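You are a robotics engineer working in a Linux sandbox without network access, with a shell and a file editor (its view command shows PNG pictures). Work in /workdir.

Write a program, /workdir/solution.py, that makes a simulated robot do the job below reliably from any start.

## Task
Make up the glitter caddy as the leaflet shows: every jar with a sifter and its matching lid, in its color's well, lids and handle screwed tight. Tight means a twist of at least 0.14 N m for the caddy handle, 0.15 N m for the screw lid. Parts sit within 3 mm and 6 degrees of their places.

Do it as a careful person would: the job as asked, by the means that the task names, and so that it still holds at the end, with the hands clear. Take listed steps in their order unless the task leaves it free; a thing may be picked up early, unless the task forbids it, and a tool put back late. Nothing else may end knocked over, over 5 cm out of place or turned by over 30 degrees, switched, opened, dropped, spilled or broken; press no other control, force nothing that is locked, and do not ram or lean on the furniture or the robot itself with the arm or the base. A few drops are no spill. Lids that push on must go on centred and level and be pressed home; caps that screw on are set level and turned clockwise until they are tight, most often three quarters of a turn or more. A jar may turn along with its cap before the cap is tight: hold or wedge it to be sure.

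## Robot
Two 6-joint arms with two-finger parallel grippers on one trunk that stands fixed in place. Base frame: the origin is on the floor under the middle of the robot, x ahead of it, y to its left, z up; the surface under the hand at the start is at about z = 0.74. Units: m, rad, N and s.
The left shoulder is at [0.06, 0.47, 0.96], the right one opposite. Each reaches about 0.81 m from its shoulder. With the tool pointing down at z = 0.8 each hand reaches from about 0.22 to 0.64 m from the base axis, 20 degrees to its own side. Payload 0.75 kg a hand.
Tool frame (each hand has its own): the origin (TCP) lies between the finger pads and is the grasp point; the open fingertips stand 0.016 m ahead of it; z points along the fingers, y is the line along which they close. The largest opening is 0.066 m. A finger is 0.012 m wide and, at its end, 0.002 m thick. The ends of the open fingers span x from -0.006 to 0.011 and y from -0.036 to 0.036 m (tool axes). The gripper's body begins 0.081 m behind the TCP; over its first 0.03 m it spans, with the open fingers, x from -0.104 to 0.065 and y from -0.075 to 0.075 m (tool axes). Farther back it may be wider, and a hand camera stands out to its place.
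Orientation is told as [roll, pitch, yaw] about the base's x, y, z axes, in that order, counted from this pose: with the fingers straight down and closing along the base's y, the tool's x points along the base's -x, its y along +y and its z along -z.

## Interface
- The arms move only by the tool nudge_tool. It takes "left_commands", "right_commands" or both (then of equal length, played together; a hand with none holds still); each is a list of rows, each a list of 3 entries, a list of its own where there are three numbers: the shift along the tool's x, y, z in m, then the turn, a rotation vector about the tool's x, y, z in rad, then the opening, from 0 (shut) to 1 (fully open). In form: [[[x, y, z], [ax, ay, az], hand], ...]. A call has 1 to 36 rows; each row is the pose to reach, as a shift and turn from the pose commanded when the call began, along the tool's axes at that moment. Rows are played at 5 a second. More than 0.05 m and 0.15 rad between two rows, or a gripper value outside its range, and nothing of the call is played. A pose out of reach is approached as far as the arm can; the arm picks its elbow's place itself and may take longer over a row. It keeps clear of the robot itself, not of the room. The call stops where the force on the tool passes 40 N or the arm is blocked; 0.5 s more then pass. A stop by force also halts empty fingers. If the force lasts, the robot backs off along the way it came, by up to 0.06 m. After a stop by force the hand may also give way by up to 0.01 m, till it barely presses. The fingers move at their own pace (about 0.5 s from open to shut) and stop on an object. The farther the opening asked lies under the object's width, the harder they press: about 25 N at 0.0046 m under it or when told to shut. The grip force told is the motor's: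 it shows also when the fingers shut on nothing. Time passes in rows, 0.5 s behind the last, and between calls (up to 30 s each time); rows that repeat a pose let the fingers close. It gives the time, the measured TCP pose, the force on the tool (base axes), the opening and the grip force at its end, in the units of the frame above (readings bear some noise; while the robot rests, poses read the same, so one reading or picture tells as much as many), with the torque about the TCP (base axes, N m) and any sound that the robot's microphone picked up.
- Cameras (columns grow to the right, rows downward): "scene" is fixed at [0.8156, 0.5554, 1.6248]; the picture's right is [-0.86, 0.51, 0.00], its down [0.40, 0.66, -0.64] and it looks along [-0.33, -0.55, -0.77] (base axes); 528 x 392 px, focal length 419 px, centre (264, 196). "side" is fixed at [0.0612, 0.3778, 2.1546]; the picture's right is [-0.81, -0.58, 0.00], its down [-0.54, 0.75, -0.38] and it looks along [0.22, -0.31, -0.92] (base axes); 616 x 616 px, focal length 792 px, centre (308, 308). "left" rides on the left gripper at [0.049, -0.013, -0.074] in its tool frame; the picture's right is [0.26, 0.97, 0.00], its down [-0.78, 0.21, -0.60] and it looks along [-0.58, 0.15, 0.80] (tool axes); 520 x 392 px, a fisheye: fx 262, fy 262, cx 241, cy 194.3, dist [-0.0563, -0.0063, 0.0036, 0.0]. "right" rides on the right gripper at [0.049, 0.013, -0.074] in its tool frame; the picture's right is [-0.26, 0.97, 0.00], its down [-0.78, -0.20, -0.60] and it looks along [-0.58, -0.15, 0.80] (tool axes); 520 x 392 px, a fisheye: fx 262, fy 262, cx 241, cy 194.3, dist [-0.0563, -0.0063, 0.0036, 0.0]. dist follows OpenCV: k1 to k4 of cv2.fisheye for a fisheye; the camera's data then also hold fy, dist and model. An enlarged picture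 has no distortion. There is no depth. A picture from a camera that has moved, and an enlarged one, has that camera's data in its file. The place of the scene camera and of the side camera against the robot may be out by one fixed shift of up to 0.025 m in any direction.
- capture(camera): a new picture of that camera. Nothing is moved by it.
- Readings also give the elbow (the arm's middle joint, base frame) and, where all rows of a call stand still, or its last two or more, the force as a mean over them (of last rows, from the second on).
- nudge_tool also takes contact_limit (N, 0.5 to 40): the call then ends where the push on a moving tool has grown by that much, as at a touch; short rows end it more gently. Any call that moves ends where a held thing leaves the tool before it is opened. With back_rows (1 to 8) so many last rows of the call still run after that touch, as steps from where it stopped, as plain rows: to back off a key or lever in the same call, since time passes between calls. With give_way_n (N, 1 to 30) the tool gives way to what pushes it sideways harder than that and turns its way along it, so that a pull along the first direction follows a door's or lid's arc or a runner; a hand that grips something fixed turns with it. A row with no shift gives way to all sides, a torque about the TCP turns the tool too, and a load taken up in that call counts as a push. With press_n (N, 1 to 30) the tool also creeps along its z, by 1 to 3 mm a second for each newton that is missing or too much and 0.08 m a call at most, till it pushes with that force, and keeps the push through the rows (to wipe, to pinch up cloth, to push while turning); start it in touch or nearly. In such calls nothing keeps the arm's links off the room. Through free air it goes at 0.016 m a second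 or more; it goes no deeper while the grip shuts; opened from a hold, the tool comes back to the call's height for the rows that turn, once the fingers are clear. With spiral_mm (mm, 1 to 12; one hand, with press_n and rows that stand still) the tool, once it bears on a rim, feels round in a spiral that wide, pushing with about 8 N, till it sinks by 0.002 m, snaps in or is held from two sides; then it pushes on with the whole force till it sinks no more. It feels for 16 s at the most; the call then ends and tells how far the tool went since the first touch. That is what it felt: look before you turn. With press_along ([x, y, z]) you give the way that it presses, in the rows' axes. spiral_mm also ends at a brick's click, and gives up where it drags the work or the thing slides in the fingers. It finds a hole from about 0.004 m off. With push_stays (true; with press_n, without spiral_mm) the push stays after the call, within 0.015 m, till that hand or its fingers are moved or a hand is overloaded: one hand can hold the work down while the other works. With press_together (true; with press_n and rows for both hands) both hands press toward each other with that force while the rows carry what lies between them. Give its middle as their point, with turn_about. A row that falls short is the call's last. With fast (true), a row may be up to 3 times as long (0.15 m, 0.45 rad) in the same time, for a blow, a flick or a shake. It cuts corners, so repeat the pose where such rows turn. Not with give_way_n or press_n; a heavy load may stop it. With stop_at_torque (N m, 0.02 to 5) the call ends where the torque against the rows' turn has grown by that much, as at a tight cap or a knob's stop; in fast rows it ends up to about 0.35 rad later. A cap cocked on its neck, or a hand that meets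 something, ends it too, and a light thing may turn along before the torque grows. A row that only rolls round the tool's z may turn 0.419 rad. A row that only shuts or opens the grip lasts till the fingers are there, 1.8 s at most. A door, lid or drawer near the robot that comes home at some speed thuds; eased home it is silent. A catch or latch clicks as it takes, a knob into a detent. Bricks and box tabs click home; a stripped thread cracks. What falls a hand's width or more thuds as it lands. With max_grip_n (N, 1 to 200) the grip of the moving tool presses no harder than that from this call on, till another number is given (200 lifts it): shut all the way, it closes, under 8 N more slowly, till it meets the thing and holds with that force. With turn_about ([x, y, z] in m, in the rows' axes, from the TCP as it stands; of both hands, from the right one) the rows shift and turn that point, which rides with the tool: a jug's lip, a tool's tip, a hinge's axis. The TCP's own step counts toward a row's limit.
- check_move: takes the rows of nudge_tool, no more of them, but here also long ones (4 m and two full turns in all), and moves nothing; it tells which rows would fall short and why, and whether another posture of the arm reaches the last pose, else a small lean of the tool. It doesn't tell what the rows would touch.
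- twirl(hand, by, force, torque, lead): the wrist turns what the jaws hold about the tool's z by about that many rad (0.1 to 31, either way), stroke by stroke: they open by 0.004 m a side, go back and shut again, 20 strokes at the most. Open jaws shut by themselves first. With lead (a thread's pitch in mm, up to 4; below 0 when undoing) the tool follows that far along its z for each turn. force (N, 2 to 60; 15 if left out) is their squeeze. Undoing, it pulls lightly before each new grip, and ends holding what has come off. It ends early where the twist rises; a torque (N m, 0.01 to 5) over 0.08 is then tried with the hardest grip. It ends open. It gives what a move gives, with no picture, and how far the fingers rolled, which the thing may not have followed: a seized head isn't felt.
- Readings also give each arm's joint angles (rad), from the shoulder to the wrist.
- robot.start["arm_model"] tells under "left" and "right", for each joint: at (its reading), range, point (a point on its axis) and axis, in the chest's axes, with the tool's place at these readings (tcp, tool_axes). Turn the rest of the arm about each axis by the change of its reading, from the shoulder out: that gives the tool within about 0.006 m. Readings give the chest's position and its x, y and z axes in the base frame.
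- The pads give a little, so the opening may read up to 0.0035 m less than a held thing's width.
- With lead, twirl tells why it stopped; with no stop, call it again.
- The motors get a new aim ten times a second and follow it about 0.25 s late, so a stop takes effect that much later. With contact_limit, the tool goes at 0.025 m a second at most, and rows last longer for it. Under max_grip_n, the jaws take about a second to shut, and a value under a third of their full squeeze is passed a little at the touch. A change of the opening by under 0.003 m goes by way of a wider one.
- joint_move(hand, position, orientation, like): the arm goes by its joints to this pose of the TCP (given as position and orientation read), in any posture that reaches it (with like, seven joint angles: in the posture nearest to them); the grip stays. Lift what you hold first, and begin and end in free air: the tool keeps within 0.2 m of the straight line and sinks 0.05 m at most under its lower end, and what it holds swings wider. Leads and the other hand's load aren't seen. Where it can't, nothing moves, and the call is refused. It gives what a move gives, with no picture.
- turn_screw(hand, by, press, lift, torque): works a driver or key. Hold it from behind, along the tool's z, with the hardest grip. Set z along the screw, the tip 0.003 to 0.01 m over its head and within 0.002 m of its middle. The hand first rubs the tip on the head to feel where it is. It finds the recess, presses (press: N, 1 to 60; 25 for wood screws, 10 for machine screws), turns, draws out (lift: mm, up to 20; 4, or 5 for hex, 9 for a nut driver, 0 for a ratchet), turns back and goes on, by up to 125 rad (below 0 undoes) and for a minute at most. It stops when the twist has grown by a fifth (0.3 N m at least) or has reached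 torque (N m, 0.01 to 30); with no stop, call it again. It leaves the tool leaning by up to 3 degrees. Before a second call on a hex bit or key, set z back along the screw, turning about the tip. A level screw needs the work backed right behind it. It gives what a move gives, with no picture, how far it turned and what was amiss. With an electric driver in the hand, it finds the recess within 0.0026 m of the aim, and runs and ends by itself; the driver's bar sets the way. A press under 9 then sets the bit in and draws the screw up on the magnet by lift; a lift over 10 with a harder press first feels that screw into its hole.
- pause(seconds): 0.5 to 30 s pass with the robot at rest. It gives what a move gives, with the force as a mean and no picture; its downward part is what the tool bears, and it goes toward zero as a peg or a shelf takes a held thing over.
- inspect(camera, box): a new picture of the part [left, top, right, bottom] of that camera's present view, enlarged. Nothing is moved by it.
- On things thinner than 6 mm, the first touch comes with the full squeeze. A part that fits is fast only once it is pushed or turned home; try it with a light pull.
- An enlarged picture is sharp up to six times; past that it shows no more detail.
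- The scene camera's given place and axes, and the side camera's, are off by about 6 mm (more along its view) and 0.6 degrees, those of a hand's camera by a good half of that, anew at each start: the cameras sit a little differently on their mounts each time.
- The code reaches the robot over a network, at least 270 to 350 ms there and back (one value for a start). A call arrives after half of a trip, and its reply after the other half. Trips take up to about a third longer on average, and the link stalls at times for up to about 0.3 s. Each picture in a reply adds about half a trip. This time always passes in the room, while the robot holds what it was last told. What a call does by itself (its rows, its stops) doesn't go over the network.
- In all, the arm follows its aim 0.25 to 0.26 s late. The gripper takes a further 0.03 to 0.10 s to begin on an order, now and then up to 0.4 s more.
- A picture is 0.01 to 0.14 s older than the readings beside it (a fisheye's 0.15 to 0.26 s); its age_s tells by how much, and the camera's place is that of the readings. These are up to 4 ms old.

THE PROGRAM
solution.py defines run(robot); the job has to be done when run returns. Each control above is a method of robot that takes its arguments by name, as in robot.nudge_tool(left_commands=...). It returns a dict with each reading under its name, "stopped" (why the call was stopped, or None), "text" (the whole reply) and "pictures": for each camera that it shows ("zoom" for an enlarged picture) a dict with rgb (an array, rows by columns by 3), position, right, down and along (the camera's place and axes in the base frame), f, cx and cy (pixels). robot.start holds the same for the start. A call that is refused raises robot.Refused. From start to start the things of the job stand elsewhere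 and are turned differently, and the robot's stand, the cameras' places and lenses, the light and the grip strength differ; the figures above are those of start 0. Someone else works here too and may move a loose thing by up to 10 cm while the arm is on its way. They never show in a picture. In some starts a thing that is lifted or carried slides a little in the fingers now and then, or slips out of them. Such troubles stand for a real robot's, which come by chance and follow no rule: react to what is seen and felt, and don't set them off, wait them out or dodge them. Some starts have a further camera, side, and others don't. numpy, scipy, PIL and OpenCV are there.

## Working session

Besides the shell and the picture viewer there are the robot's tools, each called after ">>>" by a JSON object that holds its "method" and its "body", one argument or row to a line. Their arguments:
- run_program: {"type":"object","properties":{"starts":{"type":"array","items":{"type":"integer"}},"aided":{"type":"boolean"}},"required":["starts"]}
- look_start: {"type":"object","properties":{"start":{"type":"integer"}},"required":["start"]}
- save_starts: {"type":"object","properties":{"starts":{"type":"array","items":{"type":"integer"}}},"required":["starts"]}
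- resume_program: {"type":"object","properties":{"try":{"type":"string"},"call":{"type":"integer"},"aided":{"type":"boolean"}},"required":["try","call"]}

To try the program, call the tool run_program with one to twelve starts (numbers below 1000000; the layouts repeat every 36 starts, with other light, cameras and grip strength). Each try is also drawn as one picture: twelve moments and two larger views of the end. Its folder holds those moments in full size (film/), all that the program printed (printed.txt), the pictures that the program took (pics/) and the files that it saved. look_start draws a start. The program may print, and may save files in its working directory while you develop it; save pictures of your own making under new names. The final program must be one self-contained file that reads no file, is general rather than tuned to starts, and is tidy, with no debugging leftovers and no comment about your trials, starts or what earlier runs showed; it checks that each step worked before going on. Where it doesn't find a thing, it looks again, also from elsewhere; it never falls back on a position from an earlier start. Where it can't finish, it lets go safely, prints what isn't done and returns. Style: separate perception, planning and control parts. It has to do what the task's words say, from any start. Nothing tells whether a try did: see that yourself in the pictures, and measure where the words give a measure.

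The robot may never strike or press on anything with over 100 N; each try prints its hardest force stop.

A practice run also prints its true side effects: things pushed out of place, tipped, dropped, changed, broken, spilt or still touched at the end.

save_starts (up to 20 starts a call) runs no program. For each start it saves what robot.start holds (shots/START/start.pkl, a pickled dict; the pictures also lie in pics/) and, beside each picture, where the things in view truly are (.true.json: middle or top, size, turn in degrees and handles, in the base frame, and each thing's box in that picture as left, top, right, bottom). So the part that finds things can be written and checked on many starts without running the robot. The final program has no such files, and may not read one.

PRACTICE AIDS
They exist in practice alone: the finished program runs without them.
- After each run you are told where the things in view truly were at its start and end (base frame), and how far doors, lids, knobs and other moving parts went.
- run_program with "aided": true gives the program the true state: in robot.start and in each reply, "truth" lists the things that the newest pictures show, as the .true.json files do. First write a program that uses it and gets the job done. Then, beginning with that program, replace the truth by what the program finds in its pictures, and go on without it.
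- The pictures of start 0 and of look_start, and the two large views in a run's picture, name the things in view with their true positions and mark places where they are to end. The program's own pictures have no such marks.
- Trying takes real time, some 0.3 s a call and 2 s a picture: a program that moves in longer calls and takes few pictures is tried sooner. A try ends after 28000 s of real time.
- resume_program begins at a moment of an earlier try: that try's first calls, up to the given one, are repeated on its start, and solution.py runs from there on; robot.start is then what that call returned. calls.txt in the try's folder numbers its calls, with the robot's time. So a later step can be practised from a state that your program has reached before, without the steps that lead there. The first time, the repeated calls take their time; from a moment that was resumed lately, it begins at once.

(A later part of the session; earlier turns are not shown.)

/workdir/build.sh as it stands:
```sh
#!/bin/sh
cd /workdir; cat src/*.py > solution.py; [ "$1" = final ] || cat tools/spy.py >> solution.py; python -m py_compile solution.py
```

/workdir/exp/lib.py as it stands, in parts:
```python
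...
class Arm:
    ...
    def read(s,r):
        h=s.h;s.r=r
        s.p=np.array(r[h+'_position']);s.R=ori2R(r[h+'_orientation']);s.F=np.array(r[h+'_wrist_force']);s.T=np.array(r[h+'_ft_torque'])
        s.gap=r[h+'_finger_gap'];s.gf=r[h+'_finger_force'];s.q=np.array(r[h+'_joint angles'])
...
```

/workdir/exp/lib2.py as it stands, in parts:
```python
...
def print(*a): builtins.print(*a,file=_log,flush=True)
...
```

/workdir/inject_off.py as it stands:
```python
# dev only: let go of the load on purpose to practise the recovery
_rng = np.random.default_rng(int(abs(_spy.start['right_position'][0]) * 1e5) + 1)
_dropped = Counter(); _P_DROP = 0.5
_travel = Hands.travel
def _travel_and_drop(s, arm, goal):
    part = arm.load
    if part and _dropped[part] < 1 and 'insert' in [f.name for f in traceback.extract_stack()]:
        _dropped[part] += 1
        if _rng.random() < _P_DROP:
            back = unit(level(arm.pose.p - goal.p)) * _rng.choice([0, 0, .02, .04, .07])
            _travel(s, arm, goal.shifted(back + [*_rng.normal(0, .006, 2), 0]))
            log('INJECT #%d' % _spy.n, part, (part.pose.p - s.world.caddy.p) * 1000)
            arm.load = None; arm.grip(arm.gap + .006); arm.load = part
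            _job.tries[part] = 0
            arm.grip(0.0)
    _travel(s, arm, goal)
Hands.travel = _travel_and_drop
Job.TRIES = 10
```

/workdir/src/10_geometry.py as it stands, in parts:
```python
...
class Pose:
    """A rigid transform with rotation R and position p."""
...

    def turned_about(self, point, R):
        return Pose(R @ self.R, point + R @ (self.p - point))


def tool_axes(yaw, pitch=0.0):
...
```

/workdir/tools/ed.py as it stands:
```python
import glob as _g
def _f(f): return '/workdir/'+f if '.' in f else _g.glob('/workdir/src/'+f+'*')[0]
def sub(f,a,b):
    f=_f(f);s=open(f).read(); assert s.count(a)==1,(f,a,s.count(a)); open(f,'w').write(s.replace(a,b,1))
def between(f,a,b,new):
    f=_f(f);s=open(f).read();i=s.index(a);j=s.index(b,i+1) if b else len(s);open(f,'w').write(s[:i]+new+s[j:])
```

```bash
cd /workdir && cat > tools/unused.py <<'EOF'
import ast,re,glob,collections
src=''.join(open(f).read() for f in sorted(glob.glob('/workdir/src/*.py')))
tree=ast.parse(src)
uses=collections.Counter()
defs=[]
for n in ast.walk(tree):
    if isinstance(n,ast.Name):
        if isinstance(n.ctx,ast.Load): uses[n.id]+=1
        else: defs.append((n.id,n.lineno))
    elif isinstance(n,ast.Attribute):
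        if isinstance(n.ctx,ast.Load): uses[n.attr]+=1
        else: defs.append((n.attr,n.lineno))
    elif isinstance(n,(ast.FunctionDef,ast.ClassDef)): defs.append((n.name,n.lineno))
    elif isinstance(n,(ast.Import,ast.ImportFrom)):
        defs+=[((a.asname or a.name),n.lineno) for a in n.names]
print(sorted({d for d,l in defs if not uses[d] and not d.startswith('__')}))
for f in ast.walk(tree):
    if isinstance(f,ast.FunctionDef):
        loads={n.id for n in ast.walk(f) if isinstance(n,ast.Name) and isinstance(n.ctx,ast.Load)}
        stores={n.id for n in ast.walk(f) if isinstance(n,ast.Name) and isinstance(n.ctx,ast.Store)}|{a.arg for a in f.args.args}
        un=stores-loads-{'_','self','cls'}
        if un: print(f.name,un)
print(max(map(len,src.splitlines())))
EOF
python tools/unused.py; cat tools/spy.py | head -150
```

```text
['_', 'turned_about']
136


# ---------------- development wrapper (not part of the solution) ----------------
import builtins, pickle, time, traceback
np.set_printoptions(precision=1, suppress=True, linewidth=200)
_log = open('log.txt', 'w'); _events = []; _moves = []
def log(*a): builtins.print(*a, file=_log, flush=True)
def _ps(P): return 'None' if P is None else '%s ax%s' % (np.round(P.p * 1000, 1), np.round(np.degrees(np.arcsin(np.clip(P.z[:2], -1, 1))), 1) if abs(P.z[2]) > .8 else np.round(P.z * 10, 1))
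class Spy:
    def __init__(s, robot): s.rb = robot; s.start = robot.start; s.Refused = robot.Refused; s.truth = robot.start.get('truth'); s.n = 0; s.t = 0
    def __getattr__(s, name):
        def f(**k):
            s.n += 1
            try: r = getattr(s.rb, name)(**k)
            except s.Refused as e: log(' #%d REFUSED' % s.n, name, e); raise
            if r.get('truth'): s.truth = r['truth']
            h = k.get('hand') or ('left' if 'left_commands' in k else 'right' if 'right_commands' in k else None)
            o = {a[:5]: round(b, 2) for a, b in k.items() if a not in ('left_commands', 'right_commands', 'position', 'orientation', 'like', 'hand', 'camera', 'box')}
            if h and h + '_position' in r:
                s.t = r['time_s']
                ex = [l[:150] for l in r['text'].split('\n') if not l.startswith(('left_', 'right_', 'chest', 'time_s', 'left joints', 'right joints', 'stopped', 'stops so far'))]
                a = _job.hands.arms[h]; m = a.chain.inverse(Pose(Rotation.from_euler('xyz', r[h + '_orientation']).as_matrix() @ TOOL_DOWN, r[h + '_position']))
                _moves.append((s.n, h, name, len(k.get(h + '_commands', [])), a.motors, a.command, m, bool(o), a.load and a.load.shape.name, [f.name for f in traceback.extract_stack() if f.name != 'g'][-7:-3]))
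                log('  #%d' % s.n, name[:5], h[0], len(k.get(h + '_commands', [])), o or '', 't%.0f' % r['time_s'], np.round(a.chain.forward(m + a.eye.offsets).p * 1000, 1), 'q6 %.2f' % m[5], 'F', np.round(r[h + '_wrist_force']).astype(int), 'Tz %.2f' % r[h + '_ft_torque'][2], 'gap %.1f/%.0f' % (r[h + '_finger_gap'] * 1000, r[h + '_finger_force']), (r['stopped'] or '')[:130], ex or '')
            return r
        return f
def _true(shape, p):
    if not _spy.truth or p is None: return ''
    c = [t for t in _spy.truth if shape in t['name']]
    if not c: return ''
    t = min(c, key=lambda t: norm(_G[0] @ np.array(t['centre']) - p))
    if shape == 'lid' and norm(_G[0] @ np.array(t['centre']) - p) > .04: return ''
    return 'TRUE d%s tilt %s yaw %s' % (np.round((_G[0] @ np.array(t['centre']) - p) * 1000, 1), t['tilt'], t['yaw'])
def _true_caddy():
    b = [t for t in _spy.truth if 'base' in t['name']][0]; R0 = rotation([0, 0, np.radians(b['yaw'] + 90)]); return Pose(R0, np.array(b['centre']) + [0, 0, .005] - .0059 * R0[:, 0])
_G = [Pose()]
def _wrap(owner, name, before=None, after=None):
    f = owner[name] if isinstance(owner, dict) else getattr(owner, name)
    def g(*a, **k):
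        if before: before(*a, **k)
        r = f(*a, **k)
        if after: after(r, *a, **k)
        return r
    if isinstance(owner, dict): owner[name] = g
    else: setattr(owner, name, g)
def _raw(P): return None if P is None else (P.R, P.p)
def _zoomed(v, arm, *a):
    W = _job.world
    _events.append(dict(n=_spy.n, who=[f.name for f in traceback.extract_stack() if f.name not in ('g', '_zoomed')][-3:], cam=_raw(v.pose), cast=v.cast, tool=_raw(arm.pose), side=arm.side, motors=v.motors, load=W.parts.index(arm.load) if arm.load else None, hold=_raw(arm.hold), caddy=_raw(W.caddy), parts=[(_raw(p.pose), p.placed, p.well) for p in W.parts], truth=_spy.truth, G=_raw(_G[0]), gap=arm.gap))
    log('  #%d zoom' % _spy.n, _events[-1]['who'][-2:])
def _calibrated(r, eyes, S):
    log('CAL', _ps(r[0]), 'misses', np.array(r[1]) * 1000, *[e.errors * np.r_[[57.3] * 6, [1000] * 3, [57.3] * 3] for e in eyes])
def _stock(r, s, views):
    W = _job.world
    if _spy.truth:
        A, B = [], []
        for p in W.loose:
            c = [np.array(t['centre']) for t in _spy.truth if p.shape.name in t['name'] and norm(t['centre'] - p.pose.p) < .02]
            if c and p.shape is not HANDLE: A.append(c[0]); B.append(p.pose.p)
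        if len(A) > 5:
            A, B = np.array(A), np.array(B); a, b = A - A.mean(0), B - B.mean(0)
            R = rotation(UP * math.atan2(np.sum(np.cross(a, b)[:, 2]), np.sum(a[:, :2] * b[:, :2]))); _G[0] = Pose(R, level(B.mean(0) - R @ A.mean(0)))
    for p in W.parts:
        if not p.placed: log('STOCK', p.paint, p.shape.name, _ps(p.pose), _true(p.shape.name, p.pose and p.pose.p))
    pickle.dump(dict(clutter=np.float16(W.clutter), margin=np.float16(W.mat.margin), openness=np.float16(W.mat.openness)), open('map%d.pkl' % _spy.n, 'wb'))
_last = [None]
def _near(r, *a): _last[0] = r
def _sup(): return 'sup %.2f vis %.2f' % (_last[0].support, _last[0].visible)
_wrap(Arm, 'zoom', after=_zoomed)
_wrap(globals(), 'calibrate', after=_calibrated)
_wrap(globals(), 'fit_near', after=_near)
_wrap(Scout, '_take_stock', after=_stock)
_wrap(Scout, 'look_round', after=lambda r, s, a, p, *k: [log('ROUND', q.paint, q.shape.name, _ps(q.pose), _true(q.shape.name, q.pose and q.pose.p)) for q in s.world.parts if not q.placed and (not q.pose or q.last_spot is not None and norm(q.pose.p - p) < .25)])
_wrap(Scout, 'spot', after=lambda r, s, a, p: log(' spot', _sup(), _ps(p.pose), _true(p.shape.name, p.pose and p.pose.p)))
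_wrap(Scout, 'check_hold', after=lambda r, s, a, *v: log(' hold', _sup(), 'grip pt', np.round(a.hold @ (UP * a.load.shape.grip) * 1000, 1), 'ax', np.degrees([math.atan2(-a.hold.z[0], -a.hold.z[2]), a.hold.z[1]]), _ps(a.load.pose), _true(a.load.shape.name, a.load.pose.p)))
_wrap(World, 'move_caddy', before=lambda w, P: log(' caddy', _sup() if _last[0] else '', 'step', w.caddy.step_to(P)[[0, 1, 2, 5]] * [1e3, 1e3, 1e3, 57.3], 'TRUE d%s' % (P.step_to(_G[0] @ _true_caddy())[[0, 1, 2, 5]] * [1e3, 1e3, 1e3, 57.3]) if _spy.truth else ''))
_wrap(Scout, 'centre', after=lambda r, s, v, p, *w: log(' centre', p.shape.name, _sup(), 'off seat', (p.pose.p - s.world.seat(p).p) * 1000, _true(p.shape.name, p.pose.p)))
_wrap(Scout, 'measure', after=lambda r, s, v, p: log(' measure', p.shape.name, _sup(), _ps(s.world.seat(p).inverse() @ p.pose), _true(p.shape.name, p.pose.p)))
_wrap(Arm, 'line_up', after=lambda r, a, P, way, tol, point=PAD: log(' lined', (a.pose @ point - P @ point) * 1000))
_wrap(Planner, 'transfer', after=lambda T, s, p, *k: T and log('PICK t%.0f' % _spy.t, p.paint, p, _ps(p.pose), T.grasp.side, 'cost %.1f/%.1f slant %.0f gap %.0f' % (T.grasp.cost, T.cost, np.degrees(T.grasp.slant), T.grasp.gap * 1000), 'seat' if T.seats else _ps(T.goal)))
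_wrap(globals(), 'fit_loose', after=lambda r, p, v, *a: log('  # loose', p.paint, p.shape.name, '%.2f vis %.1f' % (r.support, r.visible), _ps(r.pose)))
_wrap(Handler, 'insert', after=lambda r, h, a: log(' inserted', (a.load.pose.p - h.world.seat(a.load).p) * 1000, _true(a.load.shape.name, a.load.pose.p)))
_wrap(Handler, 'drag_caddy', before=lambda h, s: log('DRAG', s * 1000))
_setbacks = []
def _sb(s, *a): Exception.__init__(s, *a); _setbacks.append(a[0]); log('SETBACK #%d' % _spy.n, *a, _sup() if _last[0] else '')
Setback.__init__ = _sb
def _made(r, j, robot):
    global _job; _job = j
_wrap(Job, '__init__', after=_made)
import os, zlib
_big = {}; _goal = [0]
class _P(pickle.Pickler):
    def persistent_id(s, o):
        if isinstance(o, Spy): return ('robot', '')
        if isinstance(o, Shape): return ('glob', o.name.upper())
        if isinstance(o, type) and globals().get(o.__name__) is o and o.__module__ == Pose.__module__: return ('glob', o.__name__)
        if isinstance(o, np.ndarray) and o.size > 50000:
            key = 'big%08x.npz' % zlib.crc32(o.tobytes())
            if not os.path.exists(key): np.savez_compressed(key, a=o)
            return ('big', key)
class _U(pickle.Unpickler):
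    def persistent_load(s, k): return _spy if k[0] == 'robot' else globals()[k[1]] if k[0] == 'glob' else np.load(s.folder + '/' + k[1])['a']
def _checkpoint(j, subject, step, *a):
    log('STEP #%d' % _spy.n, step.__name__ if step.__name__ != 'g' else '', subject)
    if _goal[0] and sum(p.placed for p in j.world.parts) >= _goal[0]: raise Setback('enough')
    with open('state%d.pkl' % _spy.n, 'wb') as f: _P(f).dump((j, _raw(_G[0])))
_wrap(Job, '_attempt', before=_checkpoint)
_sequence = Planner.sequence
def _kept(s):
    if not hasattr(s, 'kept'): s.kept = _sequence(s)
    return s.kept
Planner.sequence = _kept
_run = run
def run(robot):
    global _spy, _job; _spy = Spy(robot); t = time.process_time()
    if robot.start.get('time_s', 1) > 0 or 'arm_model' not in robot.start:
        now = robot.pause(seconds=.5)['time_s']
        folder, n, _ = min([l.split() for l in open('/workdir/resume.txt')], key=lambda l: abs(float(l[2]) - now)); folder = '/workdir/runs/' + folder
        u = _U(open('%s/state%s.pkl' % (folder, n), 'rb')); u.folder = folder; _job, G = u.load(); _G[0] = Pose(*G); _spy.n = int(n)
        Job.__init__ = lambda s, robot: setattr(s, '__dict__', _job.__dict__); _job.tries.clear(); _goal[0] = sum(p.placed for p in _job.world.parts) + 1
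    if os.path.exists('/workdir/inject.py') and not _goal[0]: exec(open('/workdir/inject.py').read(), globals())
    try: _run(_spy)
    except Exception: log(traceback.format_exc()); builtins.print(traceback.format_exc()[-500:])
    pickle.dump(_events, open('events.pkl', 'wb')); pickle.dump(_moves, open('moves.pkl', 'wb'))
    builtins.print('done %d/16, calls %d, pictures %d, cpu %.0f s, setbacks %d' % (sum(p.done for p in _job.world.parts), _spy.n, len(_events), time.process_time() - t, len(_setbacks)))
```

```bash
cd /workdir && python - <<'EOF'
exec(open('tools/ed.py').read())
sub('10_','''
    def turned_about(self, point, R):
        return Pose(R @ self.R, point + R @ (self.p - point))
''','')
EOF
grep -n "turned_about" -r tools inject_off.py | head; cp -r src exp/src_v6; ./build.sh
```

```text
tools/bench.py:21:        T=c['tool'];st=ref.turned_about(T@PAD,rotation(T.R[:,1]*rng.uniform(-.15,.15))).shifted(T.R@[rng.uniform(-.006,.006),0,rng.uniform(-.006,.003)])
```

>>> {"method": "run_program", "body": {
  "starts": [720,723,724,733,743,753]
}}

```text
start 720: the program ran to its end; ended at 1506 s after 777 calls; force stops 0; side effects: none; picture: runs/048_start720/film.png
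truly, at the start (base frame, m): caddy base middle [0.536, -0.05, 0.765], turned -90.0 degrees; sifter middle [0.542, 0.376, 0.756], turned -60.0 degrees; sealed glitter jar middle [0.38, 0.257, 0.776], turned -104.0 degrees; sifter middle [0.409, 0.131, 0.756], turned 63.0 degrees; sealed glitter jar middle [0.479, 0.093, 0.776], turned 16.0 degrees; sifter middle [0.3, -0.011, 0.748], turned -166.0 degrees; sealed glitter jar middle [0.457, 0.228, 0.776], turned -31.0 degrees; sifter middle [0.442, -0.18, 0.756], turned 96.0 degrees; sealed glitter jar middle [0.369, 0.395, 0.773], turned -144.0 degrees; sifter middle [0.569, -0.425, 0.756], turned 164.0 degrees; sealed glitter jar middle [0.6, 0.135, 0.776], turned -2.0 degrees; caddy handle middle [0.697, -0.455, 0.794], turned 138.0 degrees; screw lid middle [0.331, -0.282, 0.758], turned -80.0 degrees; screw lid middle [0.476, -0.344, 0.759], turned -43.0 degrees; screw lid middle [0.411, -0.437, 0.759], turned -151.0 degrees; screw lid middle [0.337, -0.199, 0.759], turned 50.0 degrees
truly, at the end (base frame, m): caddy base middle [0.425, -0.12, 0.765], turned -92.0 degrees; sifter middle [0.441, -0.061, 0.812], turned -138.0 degrees; sealed glitter jar middle [0.482, -0.121, 0.782], turned 33.0 degrees; sifter middle [0.371, -0.08, 0.812], turned -60.0 degrees; sealed glitter jar middle [0.442, -0.061, 0.782], turned -14.0 degrees; sifter middle [0.368, -0.152, 0.812], turned 162.0 degrees; sealed glitter jar middle [0.371, -0.081, 0.782], turned -167.0 degrees; sifter middle [0.482, -0.122, 0.812], turned -95.0 degrees; sealed glitter jar middle [0.368, -0.153, 0.782], turned 37.0 degrees; sifter middle [0.436, -0.179, 0.812], turned -106.0 degrees; sealed glitter jar middle [0.437, -0.179, 0.782], turned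 8.0 degrees; caddy handle middle [0.419, -0.12, 0.826], turned 33.0 degrees; screw lid middle [0.482, -0.121, 0.811], turned 82.0 degrees; screw lid middle [0.442, -0.061, 0.811], turned 23.0 degrees; screw lid middle [0.371, -0.081, 0.811], turned -160.0 degrees; screw lid middle [0.368, -0.153, 0.811], turned -121.0 degrees
done 16/16, calls 777, pictures 150, cpu 46 s, setbacks 1

start 723: the program ran to its end; ended at 1468 s after 753 calls; force stops 0; side effects: none; picture: runs/048_start723/film.png
truly, at the start (base frame, m): caddy base middle [0.486, 0.0, 0.765], turned -90.0 degrees; sifter middle [0.557, 0.223, 0.756], turned -4.0 degrees; sealed glitter jar middle [0.472, 0.137, 0.776], turned 79.0 degrees; sifter middle [0.289, 0.196, 0.756], turned -6.0 degrees; sealed glitter jar middle [0.431, 0.48, 0.762], turned 5.0 degrees; sifter middle [0.314, 0.268, 0.756], turned 109.0 degrees; sealed glitter jar middle [0.55, 0.161, 0.776], turned -166.0 degrees; sifter middle [0.555, -0.267, 0.756], turned -18.0 degrees; sealed glitter jar middle [0.542, 0.406, 0.776], turned -102.0 degrees; sifter middle [0.289, -0.141, 0.756], turned 45.0 degrees; sealed glitter jar middle [0.629, 0.26, 0.773], turned -7.0 degrees; caddy handle middle [0.596, -0.159, 0.804], turned 93.0 degrees; screw lid middle [0.605, -0.43, 0.756], turned 16.0 degrees; screw lid middle [0.423, -0.209, 0.759], turned -98.0 degrees; screw lid middle [0.434, -0.41, 0.759], turned 2.0 degrees; screw lid middle [0.474, -0.311, 0.759], turned 116.0 degrees
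truly, at the end (base frame, m): caddy base middle [0.386, -0.074, 0.765], turned -91.0 degrees; sifter middle [0.33, -0.108, 0.812], turned -50.0 degrees; sealed glitter jar middle [0.443, -0.075, 0.782], turned -29.0 degrees; sifter middle [0.401, -0.016, 0.812], turned -107.0 degrees; sealed glitter jar middle [0.401, -0.015, 0.782], turned 105.0 degrees; sifter middle [0.332, -0.036, 0.812], turned -4.0 degrees; sealed glitter jar middle [0.331, -0.036, 0.782], turned 82.0 degrees; sifter middle [0.399, -0.133, 0.812], turned -100.0 degrees; sealed glitter jar middle [0.33, -0.109, 0.782], turned -179.0 degrees; sifter middle [0.443, -0.076, 0.812], turned -56.0 degrees; sealed glitter jar middle [0.399, -0.133, 0.782], turned -145.0 degrees; caddy handle middle [0.38, -0.074, 0.826], turned 18.0 degrees; screw lid middle [0.443, -0.075, 0.811], turned 22.0 degrees; screw lid middle [0.401, -0.015, 0.811], turned -159.0 degrees; screw lid middle [0.331, -0.036, 0.811], turned 1.0 degrees; screw lid middle [0.33, -0.109, 0.811], turned -176.0 degrees
done 16/16, calls 753, pictures 173, cpu 99 s, setbacks 2

start 724: the program ran to its end; ended at 1492 s after 710 calls; force stops 0; side effects: none; picture: runs/048_start724/film.png
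truly, at the start (base frame, m): caddy base middle [0.503, -0.119, 0.765], turned 101.0 degrees; sifter middle [0.279, -0.008, 0.753], turned -171.0 degrees; sealed glitter jar middle [0.358, 0.069, 0.776], turned -70.0 degrees; sifter middle [0.275, 0.106, 0.752], turned -93.0 degrees; sealed glitter jar middle [0.542, 0.305, 0.776], turned 28.0 degrees; sifter middle [0.468, 0.205, 0.756], turned 98.0 degrees; sealed glitter jar middle [0.423, 0.383, 0.762], turned -3.0 degrees; sifter middle [0.59, -0.299, 0.756], turned -97.0 degrees; sealed glitter jar middle [0.49, 0.066, 0.776], turned 32.0 degrees; sifter middle [0.316, -0.299, 0.756], turned 103.0 degrees; sealed glitter jar middle [0.262, -0.122, 0.772], turned 58.0 degrees; caddy handle middle [0.609, -0.586, 0.754], turned 177.0 degrees; screw lid middle [0.633, -0.365, 0.755], turned -110.0 degrees; screw lid middle [0.478, -0.493, 0.759], turned -117.0 degrees; screw lid middle [0.305, -0.389, 0.759], turned -180.0 degrees; screw lid middle [0.495, -0.318, 0.759], turned 6.0 degrees
truly, at the end (base frame, m): caddy base middle [0.386, -0.094, 0.765], turned 97.0 degrees; sifter middle [0.436, -0.05, 0.812], turned 37.0 degrees; sealed glitter jar middle [0.331, -0.099, 0.782], turned -93.0 degrees; sifter middle [0.365, -0.036, 0.812], turned 29.0 degrees; sealed glitter jar middle [0.381, -0.153, 0.782], turned -141.0 degrees; sifter middle [0.331, -0.099, 0.812], turned 46.0 degrees; sealed glitter jar middle [0.447, -0.122, 0.782], turned -91.0 degrees; sifter middle [0.447, -0.122, 0.812], turned 83.0 degrees; sealed glitter jar middle [0.437, -0.05, 0.782], turned -86.0 degrees; sifter middle [0.382, -0.153, 0.812], turned 99.0 degrees; sealed glitter jar middle [0.366, -0.036, 0.782], turned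 93.0 degrees; caddy handle middle [0.392, -0.093, 0.826], turned -23.0 degrees; screw lid middle [0.331, -0.099, 0.811], turned 57.0 degrees; screw lid middle [0.381, -0.153, 0.811], turned -37.0 degrees; screw lid middle [0.447, -0.122, 0.811], turned -127.0 degrees; screw lid middle [0.437, -0.05, 0.811], turned -14.0 degrees
done 16/16, calls 710, pictures 142, cpu 57 s, setbacks 0

start 733: the program ran to its end; ended at 1366 s after 683 calls; force stops 0; side effects: none; picture: runs/048_start733/film.png
truly, at the start (base frame, m): caddy base middle [0.536, -0.05, 0.765], turned -90.0 degrees; sifter middle [0.634, 0.151, 0.756], turned -127.0 degrees; sealed glitter jar middle [0.518, 0.376, 0.776], turned -121.0 degrees; sifter middle [0.326, -0.257, 0.753], turned 94.0 degrees; sealed glitter jar middle [0.313, 0.284, 0.772], turned 153.0 degrees; sifter middle [0.365, 0.195, 0.756], turned -134.0 degrees; sealed glitter jar middle [0.393, 0.431, 0.762], turned -3.0 degrees; sifter middle [0.387, -0.094, 0.756], turned -86.0 degrees; sealed glitter jar middle [0.491, 0.236, 0.776], turned 21.0 degrees; sifter middle [0.446, -0.216, 0.756], turned 141.0 degrees; sealed glitter jar middle [0.539, 0.134, 0.776], turned -153.0 degrees; caddy handle middle [0.654, -0.388, 0.804], turned -5.0 degrees; screw lid middle [0.371, -0.359, 0.759], turned -28.0 degrees; screw lid middle [0.518, -0.403, 0.759], turned 63.0 degrees; screw lid middle [0.566, -0.325, 0.759], turned -140.0 degrees; screw lid middle [0.644, -0.47, 0.759], turned -67.0 degrees
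truly, at the end (base frame, m): caddy base middle [0.426, -0.115, 0.765], turned -91.0 degrees; sifter middle [0.439, -0.056, 0.812], turned 107.0 degrees; sealed glitter jar middle [0.483, -0.115, 0.782], turned 166.0 degrees; sifter middle [0.37, -0.15, 0.812], turned -36.0 degrees; sealed glitter jar middle [0.44, -0.055, 0.782], turned 177.0 degrees; sifter middle [0.37, -0.077, 0.812], turned 118.0 degrees; sealed glitter jar middle [0.37, -0.077, 0.782], turned 137.0 degrees; sifter middle [0.439, -0.172, 0.812], turned -126.0 degrees; sealed glitter jar middle [0.37, -0.15, 0.782], turned 128.0 degrees; sifter middle [0.482, -0.114, 0.812], turned 143.0 degrees; sealed glitter jar middle [0.439, -0.172, 0.782], turned 153.0 degrees; caddy handle middle [0.42, -0.115, 0.826], turned -43.0 degrees; screw lid middle [0.483, -0.115, 0.811], turned 25.0 degrees; screw lid middle [0.44, -0.055, 0.811], turned 49.0 degrees; screw lid middle [0.37, -0.077, 0.811], turned -164.0 degrees; screw lid middle [0.37, -0.15, 0.811], turned -102.0 degrees
done 16/16, calls 683, pictures 154, cpu 72 s, setbacks 0

start 743: the program ran to its end; ended at 1991 s after 1109 calls; force stops 0; side effects: none; picture: runs/048_start743/film.png
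truly, at the start (base frame, m): caddy base middle [0.536, -0.05, 0.765], turned -90.0 degrees; sifter middle [0.476, 0.292, 0.756], turned 50.0 degrees; sealed glitter jar middle [0.371, 0.231, 0.776], turned -98.0 degrees; sifter middle [0.595, -0.236, 0.756], turned 104.0 degrees; sealed glitter jar middle [0.523, 0.096, 0.776], turned 108.0 degrees; sifter middle [0.404, -0.022, 0.756], turned 92.0 degrees; sealed glitter jar middle [0.467, 0.201, 0.776], turned -38.0 degrees; sifter middle [0.503, -0.245, 0.756], turned -7.0 degrees; sealed glitter jar middle [0.601, 0.317, 0.776], turned 85.0 degrees; sifter middle [0.539, -0.536, 0.748], turned 113.0 degrees; sealed glitter jar middle [0.314, 0.083, 0.772], turned -111.0 degrees; caddy handle middle [0.403, -0.541, 0.754], turned -174.0 degrees; screw lid middle [0.51, -0.427, 0.759], turned 159.0 degrees; screw lid middle [0.653, -0.338, 0.759], turned -50.0 degrees; screw lid middle [0.417, -0.195, 0.759], turned -6.0 degrees; screw lid middle [0.319, -0.212, 0.756], turned -97.0 degrees
truly, at the end (base frame, m): caddy base middle [0.425, -0.112, 0.765], turned -90.0 degrees; sifter middle [0.476, 0.292, 0.756], turned 50.0 degrees; sealed glitter jar middle [0.481, -0.114, 0.782], turned -115.0 degrees; sifter middle [0.495, -0.319, 0.756], turned 115.0 degrees; sealed glitter jar middle [0.439, -0.053, 0.782], turned 92.0 degrees; sifter middle [0.481, -0.113, 0.812], turned 77.0 degrees; sealed glitter jar middle [0.369, -0.076, 0.782], turned -71.0 degrees; sifter middle [0.503, -0.245, 0.756], turned -7.0 degrees; sealed glitter jar middle [0.368, -0.157, 0.786], turned -46.0 degrees; sifter middle [0.437, -0.172, 0.812], turned 158.0 degrees; sealed glitter jar middle [0.437, -0.173, 0.782], turned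 -158.0 degrees; caddy handle middle [0.403, -0.541, 0.754], turned -174.0 degrees; screw lid middle [0.51, -0.427, 0.759], turned 159.0 degrees; screw lid middle [0.653, -0.338, 0.759], turned -50.0 degrees; screw lid middle [0.417, -0.286, 0.759], turned 132.0 degrees; screw lid middle [0.364, -0.354, 0.759], turned -6.0 degrees
Stopped: too many tries with the sifter for the blue well. Not done: lid for the pink well, lid for the gold well, lid for the green well, lid for the blue well, lid for the purple well, sifter for the green well, sifter for the blue well, sifter for the gold well, handle
done 7/16, calls 1109, pictures 257, cpu 214 s, setbacks 13

start 753: the program ran to its end; ended at 1252 s after 632 calls; force stops 0; side effects: none; picture: runs/048_start753/film.png
truly, at the start (base frame, m): caddy base middle [0.486, 0.0, 0.765], turned -90.0 degrees; sifter middle [0.465, 0.129, 0.756], turned 89.0 degrees; sealed glitter jar middle [0.524, 0.409, 0.776], turned 58.0 degrees; sifter middle [0.449, -0.147, 0.756], turned 83.0 degrees; sealed glitter jar middle [0.467, 0.484, 0.768], turned -82.0 degrees; sifter middle [0.3, -0.298, 0.756], turned 132.0 degrees; sealed glitter jar middle [0.326, 0.444, 0.773], turned -131.0 degrees; sifter middle [0.278, -0.085, 0.753], turned -14.0 degrees; sealed glitter jar middle [0.473, 0.211, 0.776], turned 159.0 degrees; sifter middle [0.589, -0.157, 0.756], turned -129.0 degrees; sealed glitter jar middle [0.27, 0.278, 0.773], turned -79.0 degrees; caddy handle middle [0.647, -0.363, 0.794], turned -110.0 degrees; screw lid middle [0.347, -0.435, 0.758], turned -62.0 degrees; screw lid middle [0.585, -0.267, 0.759], turned 73.0 degrees; screw lid middle [0.327, -0.221, 0.759], turned -131.0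 degrees; screw lid middle [0.536, -0.412, 0.759], turned -1.0 degrees
truly, at the end (base frame, m): caddy base middle [0.385, -0.079, 0.765], turned -91.0 degrees; sifter middle [0.327, -0.112, 0.812], turned -113.0 degrees; sealed glitter jar middle [0.441, -0.079, 0.782], turned 152.0 degrees; sifter middle [0.33, -0.04, 0.812], turned -3.0 degrees; sealed glitter jar middle [0.399, -0.019, 0.782], turned 115.0 degrees; sifter middle [0.399, -0.02, 0.812], turned 43.0 degrees; sealed glitter jar middle [0.33, -0.04, 0.782], turned 14.0 degrees; sifter middle [0.397, -0.137, 0.812], turned -83.0 degrees; sealed glitter jar middle [0.328, -0.113, 0.782], turned 21.0 degrees; sifter middle [0.441, -0.079, 0.812], turned 134.0 degrees; sealed glitter jar middle [0.397, -0.137, 0.782], turned -103.0 degrees; caddy handle middle [0.379, -0.079, 0.826], turned 164.0 degrees; screw lid middle [0.441, -0.079, 0.811], turned -33.0 degrees; screw lid middle [0.399, -0.019, 0.811], turned 53.0 degrees; screw lid middle [0.33, -0.04, 0.811], turned -157.0 degrees; screw lid middle [0.328, -0.113, 0.811], turned -49.0 degrees
done 16/16, calls 632, pictures 140, cpu 48 s, setbacks 0
```

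```bash
cd /workdir && grep "SETBACK\|PICK\|ROUND\|DRAG" runs/048_start743/log.txt | cut -c1-200; grep -h SETBACK runs/048_start72[03]/log.txt
```

```text
PICK t189 green lid for the green well [ 415.4 -193.8  760.1] ax[0. 0.] right cost 0.0/1.6 slant 0 gap 64 [ 414. -285.  759.] ax[0. 0.]
ROUND blue lid [ 317.2 -211.7  755.9] ax[-12.4   0.2] 
PICK t238 blue lid for the blue well [ 317.2 -211.7  755.9] ax[-12.4   0.2] right cost 0.1/1.7 slant 0 gap 64 [ 363. -351.  759.] ax[0. 0.]
PICK t266 white sifter for the purple well [402.  -22.1 756.2] ax[0. 0.] right cost 0.0/1.8 slant 0 gap 54 [ 492.  -321.   755.7] ax[0. 0.]
DRAG [ 414. -114.  770.]
ROUND purple jar [310.1  84.2 772.4] ax[-12.7   0.3] 
PICK t341 purple jar for the purple well [310.1  84.2 772.4] ax[-12.7   0.3] right cost 0.1/0.2 slant 10 gap 63 seat
PICK t379 pink jar for the pink well [367.2 232.9 775.6] ax[0. 0.] left cost 0.0/2.1 slant 0 gap 63 [360.  48. 776.] ax[0. 0.]
SETBACK #198 the jar for the pink well isn't where it was sup -0.10 vis 1.00
ROUND pink jar [386.1 179.  777.3] ax[0. 0.] 
PICK t397 pink jar for the pink well [386.1 179.  777.3] ax[0. 0.] left cost 0.0/2.1 slant 0 gap 63 [360.  48. 776.] ax[0. 0.]
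PICK t422 pink jar for the pink well [360.2  47.9 775.7] ax[-0.5 -0.3] right cost 0.0/0.1 slant 10 gap 63 seat
PICK t456 blue jar for the blue well [597.  319.9 777.7] ax[0. 0.] left cost 0.4/0.9 slant 38 gap 63 seat
PICK t582 gold jar for the gold well [519.2  98.  776.6] ax[0. 0.] left cost 0.1/0.4 slant 20 gap 63 seat
PICK t620 green jar for the green well [462.6 201.5 777.3] ax[0. 0.] left cost 0.1/0.3 slant 20 gap 63 seat
PICK t654 white sifter for the purple well [ 539.7 -533.5  749. ] ax[0. 0.] right cost 0.0/0.0 slant 0 gap 54 seat
PICK t692 white sifter for the pink well [ 493.7 -320.4  754.7] ax[-0.5  0. ] right cost 0.0/0.0 slant 0 gap 54 seat
PICK t723 white sifter for the blue well [ 593.5 -233.5  756. ] ax[0. 0.] right cost 0.0/0.1 slant 10 gap 54 seat
SETBACK #456 the sifter for the blue well didn't go in sup 0.79 vis 0.80
ROUND blue lid [ 363.6 -352.5  759.5] ax[-0.4 -0.1] 
PICK t838 white sifter for the blue well [ 494.5 -321.3  756. ] ax[ 0.1 -0.4] right cost 0.0/0.0 slant 0 gap 54 seat
SETBACK #523 the sifter for the blue well sits badly in the fingers sup 0.89 vis 0.68
ROUND blue lid [ 363.6 -352.5  759.5] ax[-0.4 -0.1] 
ROUND white sifter None 
PICK t946 white sifter for the blue well [ 494.4 -316.6  756.9] ax[-0.3 -0.6] right cost 0.0/0.0 slant 0 gap 54 seat
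SETBACK #584 the sifter for the blue well didn't go in sup 0.78 vis 0.70
ROUND blue lid [ 363.6 -352.5  759.5] ax[-0.4 -0.1] 
ROUND white sifter None 
PICK t1052 white sifter for the blue well [ 490.3 -321.   755.5] ax[0.1 0.1] right cost 0.0/0.0 slant 0 gap 54 seat
SETBACK #656 the sifter for the blue well didn't go in sup 0.77 vis 0.73
ROUND blue lid [ 363.6 -352.5  759.5] ax[-0.4 -0.1] 
ROUND white sifter None 
PICK t1172 white sifter for the blue well [ 488.4 -320.1  756.3] ax[ 0.3 -0.1] right cost 0.0/0.0 slant 0 gap 54 seat
SETBACK #722 the sifter for the blue well didn't go in sup 0.77 vis 0.70
ROUND blue lid [ 363.6 -352.5  759.5] ax[-0.4 -0.1] 
ROUND white sifter None 
PICK t1289 white sifter for the blue well [ 491.1 -321.3  755.6] ax[0.1 0. ] right cost 0.0/0.0 slant 0 gap 54 seat
SETBACK #798 the sifter for the blue well didn't go in sup 0.77 vis 0.73
ROUND blue lid [ 363.6 -352.5  759.5] ax[-0.4 -0.1] 
ROUND white sifter None 
PICK t1428 white sifter for the blue well [ 493.8 -317.   756.9] ax[-0.2  0.1] right cost 0.0/0.0 slant 0 gap 54 seat
SETBACK #874 the sifter for the blue well didn't go in sup 0.85 vis 0.44
ROUND blue lid [ 363.6 -352.5  759.5] ax[-0.4 -0.1] 
ROUND white sifter None 
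PICK t1562 white sifter for the blue well [ 492.4 -317.7  755.7] ax[-0.1  0.4] right cost 0.0/0.0 slant 0 gap 54 seat
SETBACK #915 the sifter for the blue well sits badly in the fingers sup 0.85 vis 0.65
ROUND blue lid [ 363.6 -352.5  759.5] ax[-0.4 -0.1] 
ROUND white sifter None 
PICK t1639 white sifter for the blue well [ 489.3 -321.9  756.5] ax[0.4 0.2] right cost 0.0/0.0 slant 0 gap 54 seat
SETBACK #959 the sifter for the blue well sits badly in the fingers sup 0.90 vis 0.64
ROUND blue lid [ 363.6 -352.5  759.5] ax[-0.4 -0.1] 
ROUND white sifter None 
PICK t1722 white sifter for the blue well [ 488.1 -321.9  756.6] ax[0.6 0.3] right cost 0.0/0.0 slant 0 gap 54 seat
SETBACK #1027 the sifter for the blue well didn't go in sup 0.78 vis 0.69
ROUND blue lid [ 363.6 -352.5  759.5] ax[-0.4 -0.1] 
ROUND white sifter None 
PICK t1846 white sifter for the blue well [ 489.5 -320.9  756.6] ax[0.4 0. ] right cost 0.0/0.0 slant 0 gap 54 seat
SETBACK #1090 the sifter for the blue well didn't go in sup 0.87 vis 0.49
ROUND blue lid [ 363.6 -352.5  759.5] ax[-0.4 -0.1] 
ROUND white sifter None 
SETBACK #1108 too many tries with the sifter for the blue well sup 0.83 vis 1.00
SETBACK #124 the jar for the purple well isn't where it was sup -0.17 vis 1.00
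SETBACK #123 the fingers missed the sifter sup 0.74 vis 1.00
SETBACK #257 the jar for the gold well isn't where it was sup -0.04 vis 0.80
```

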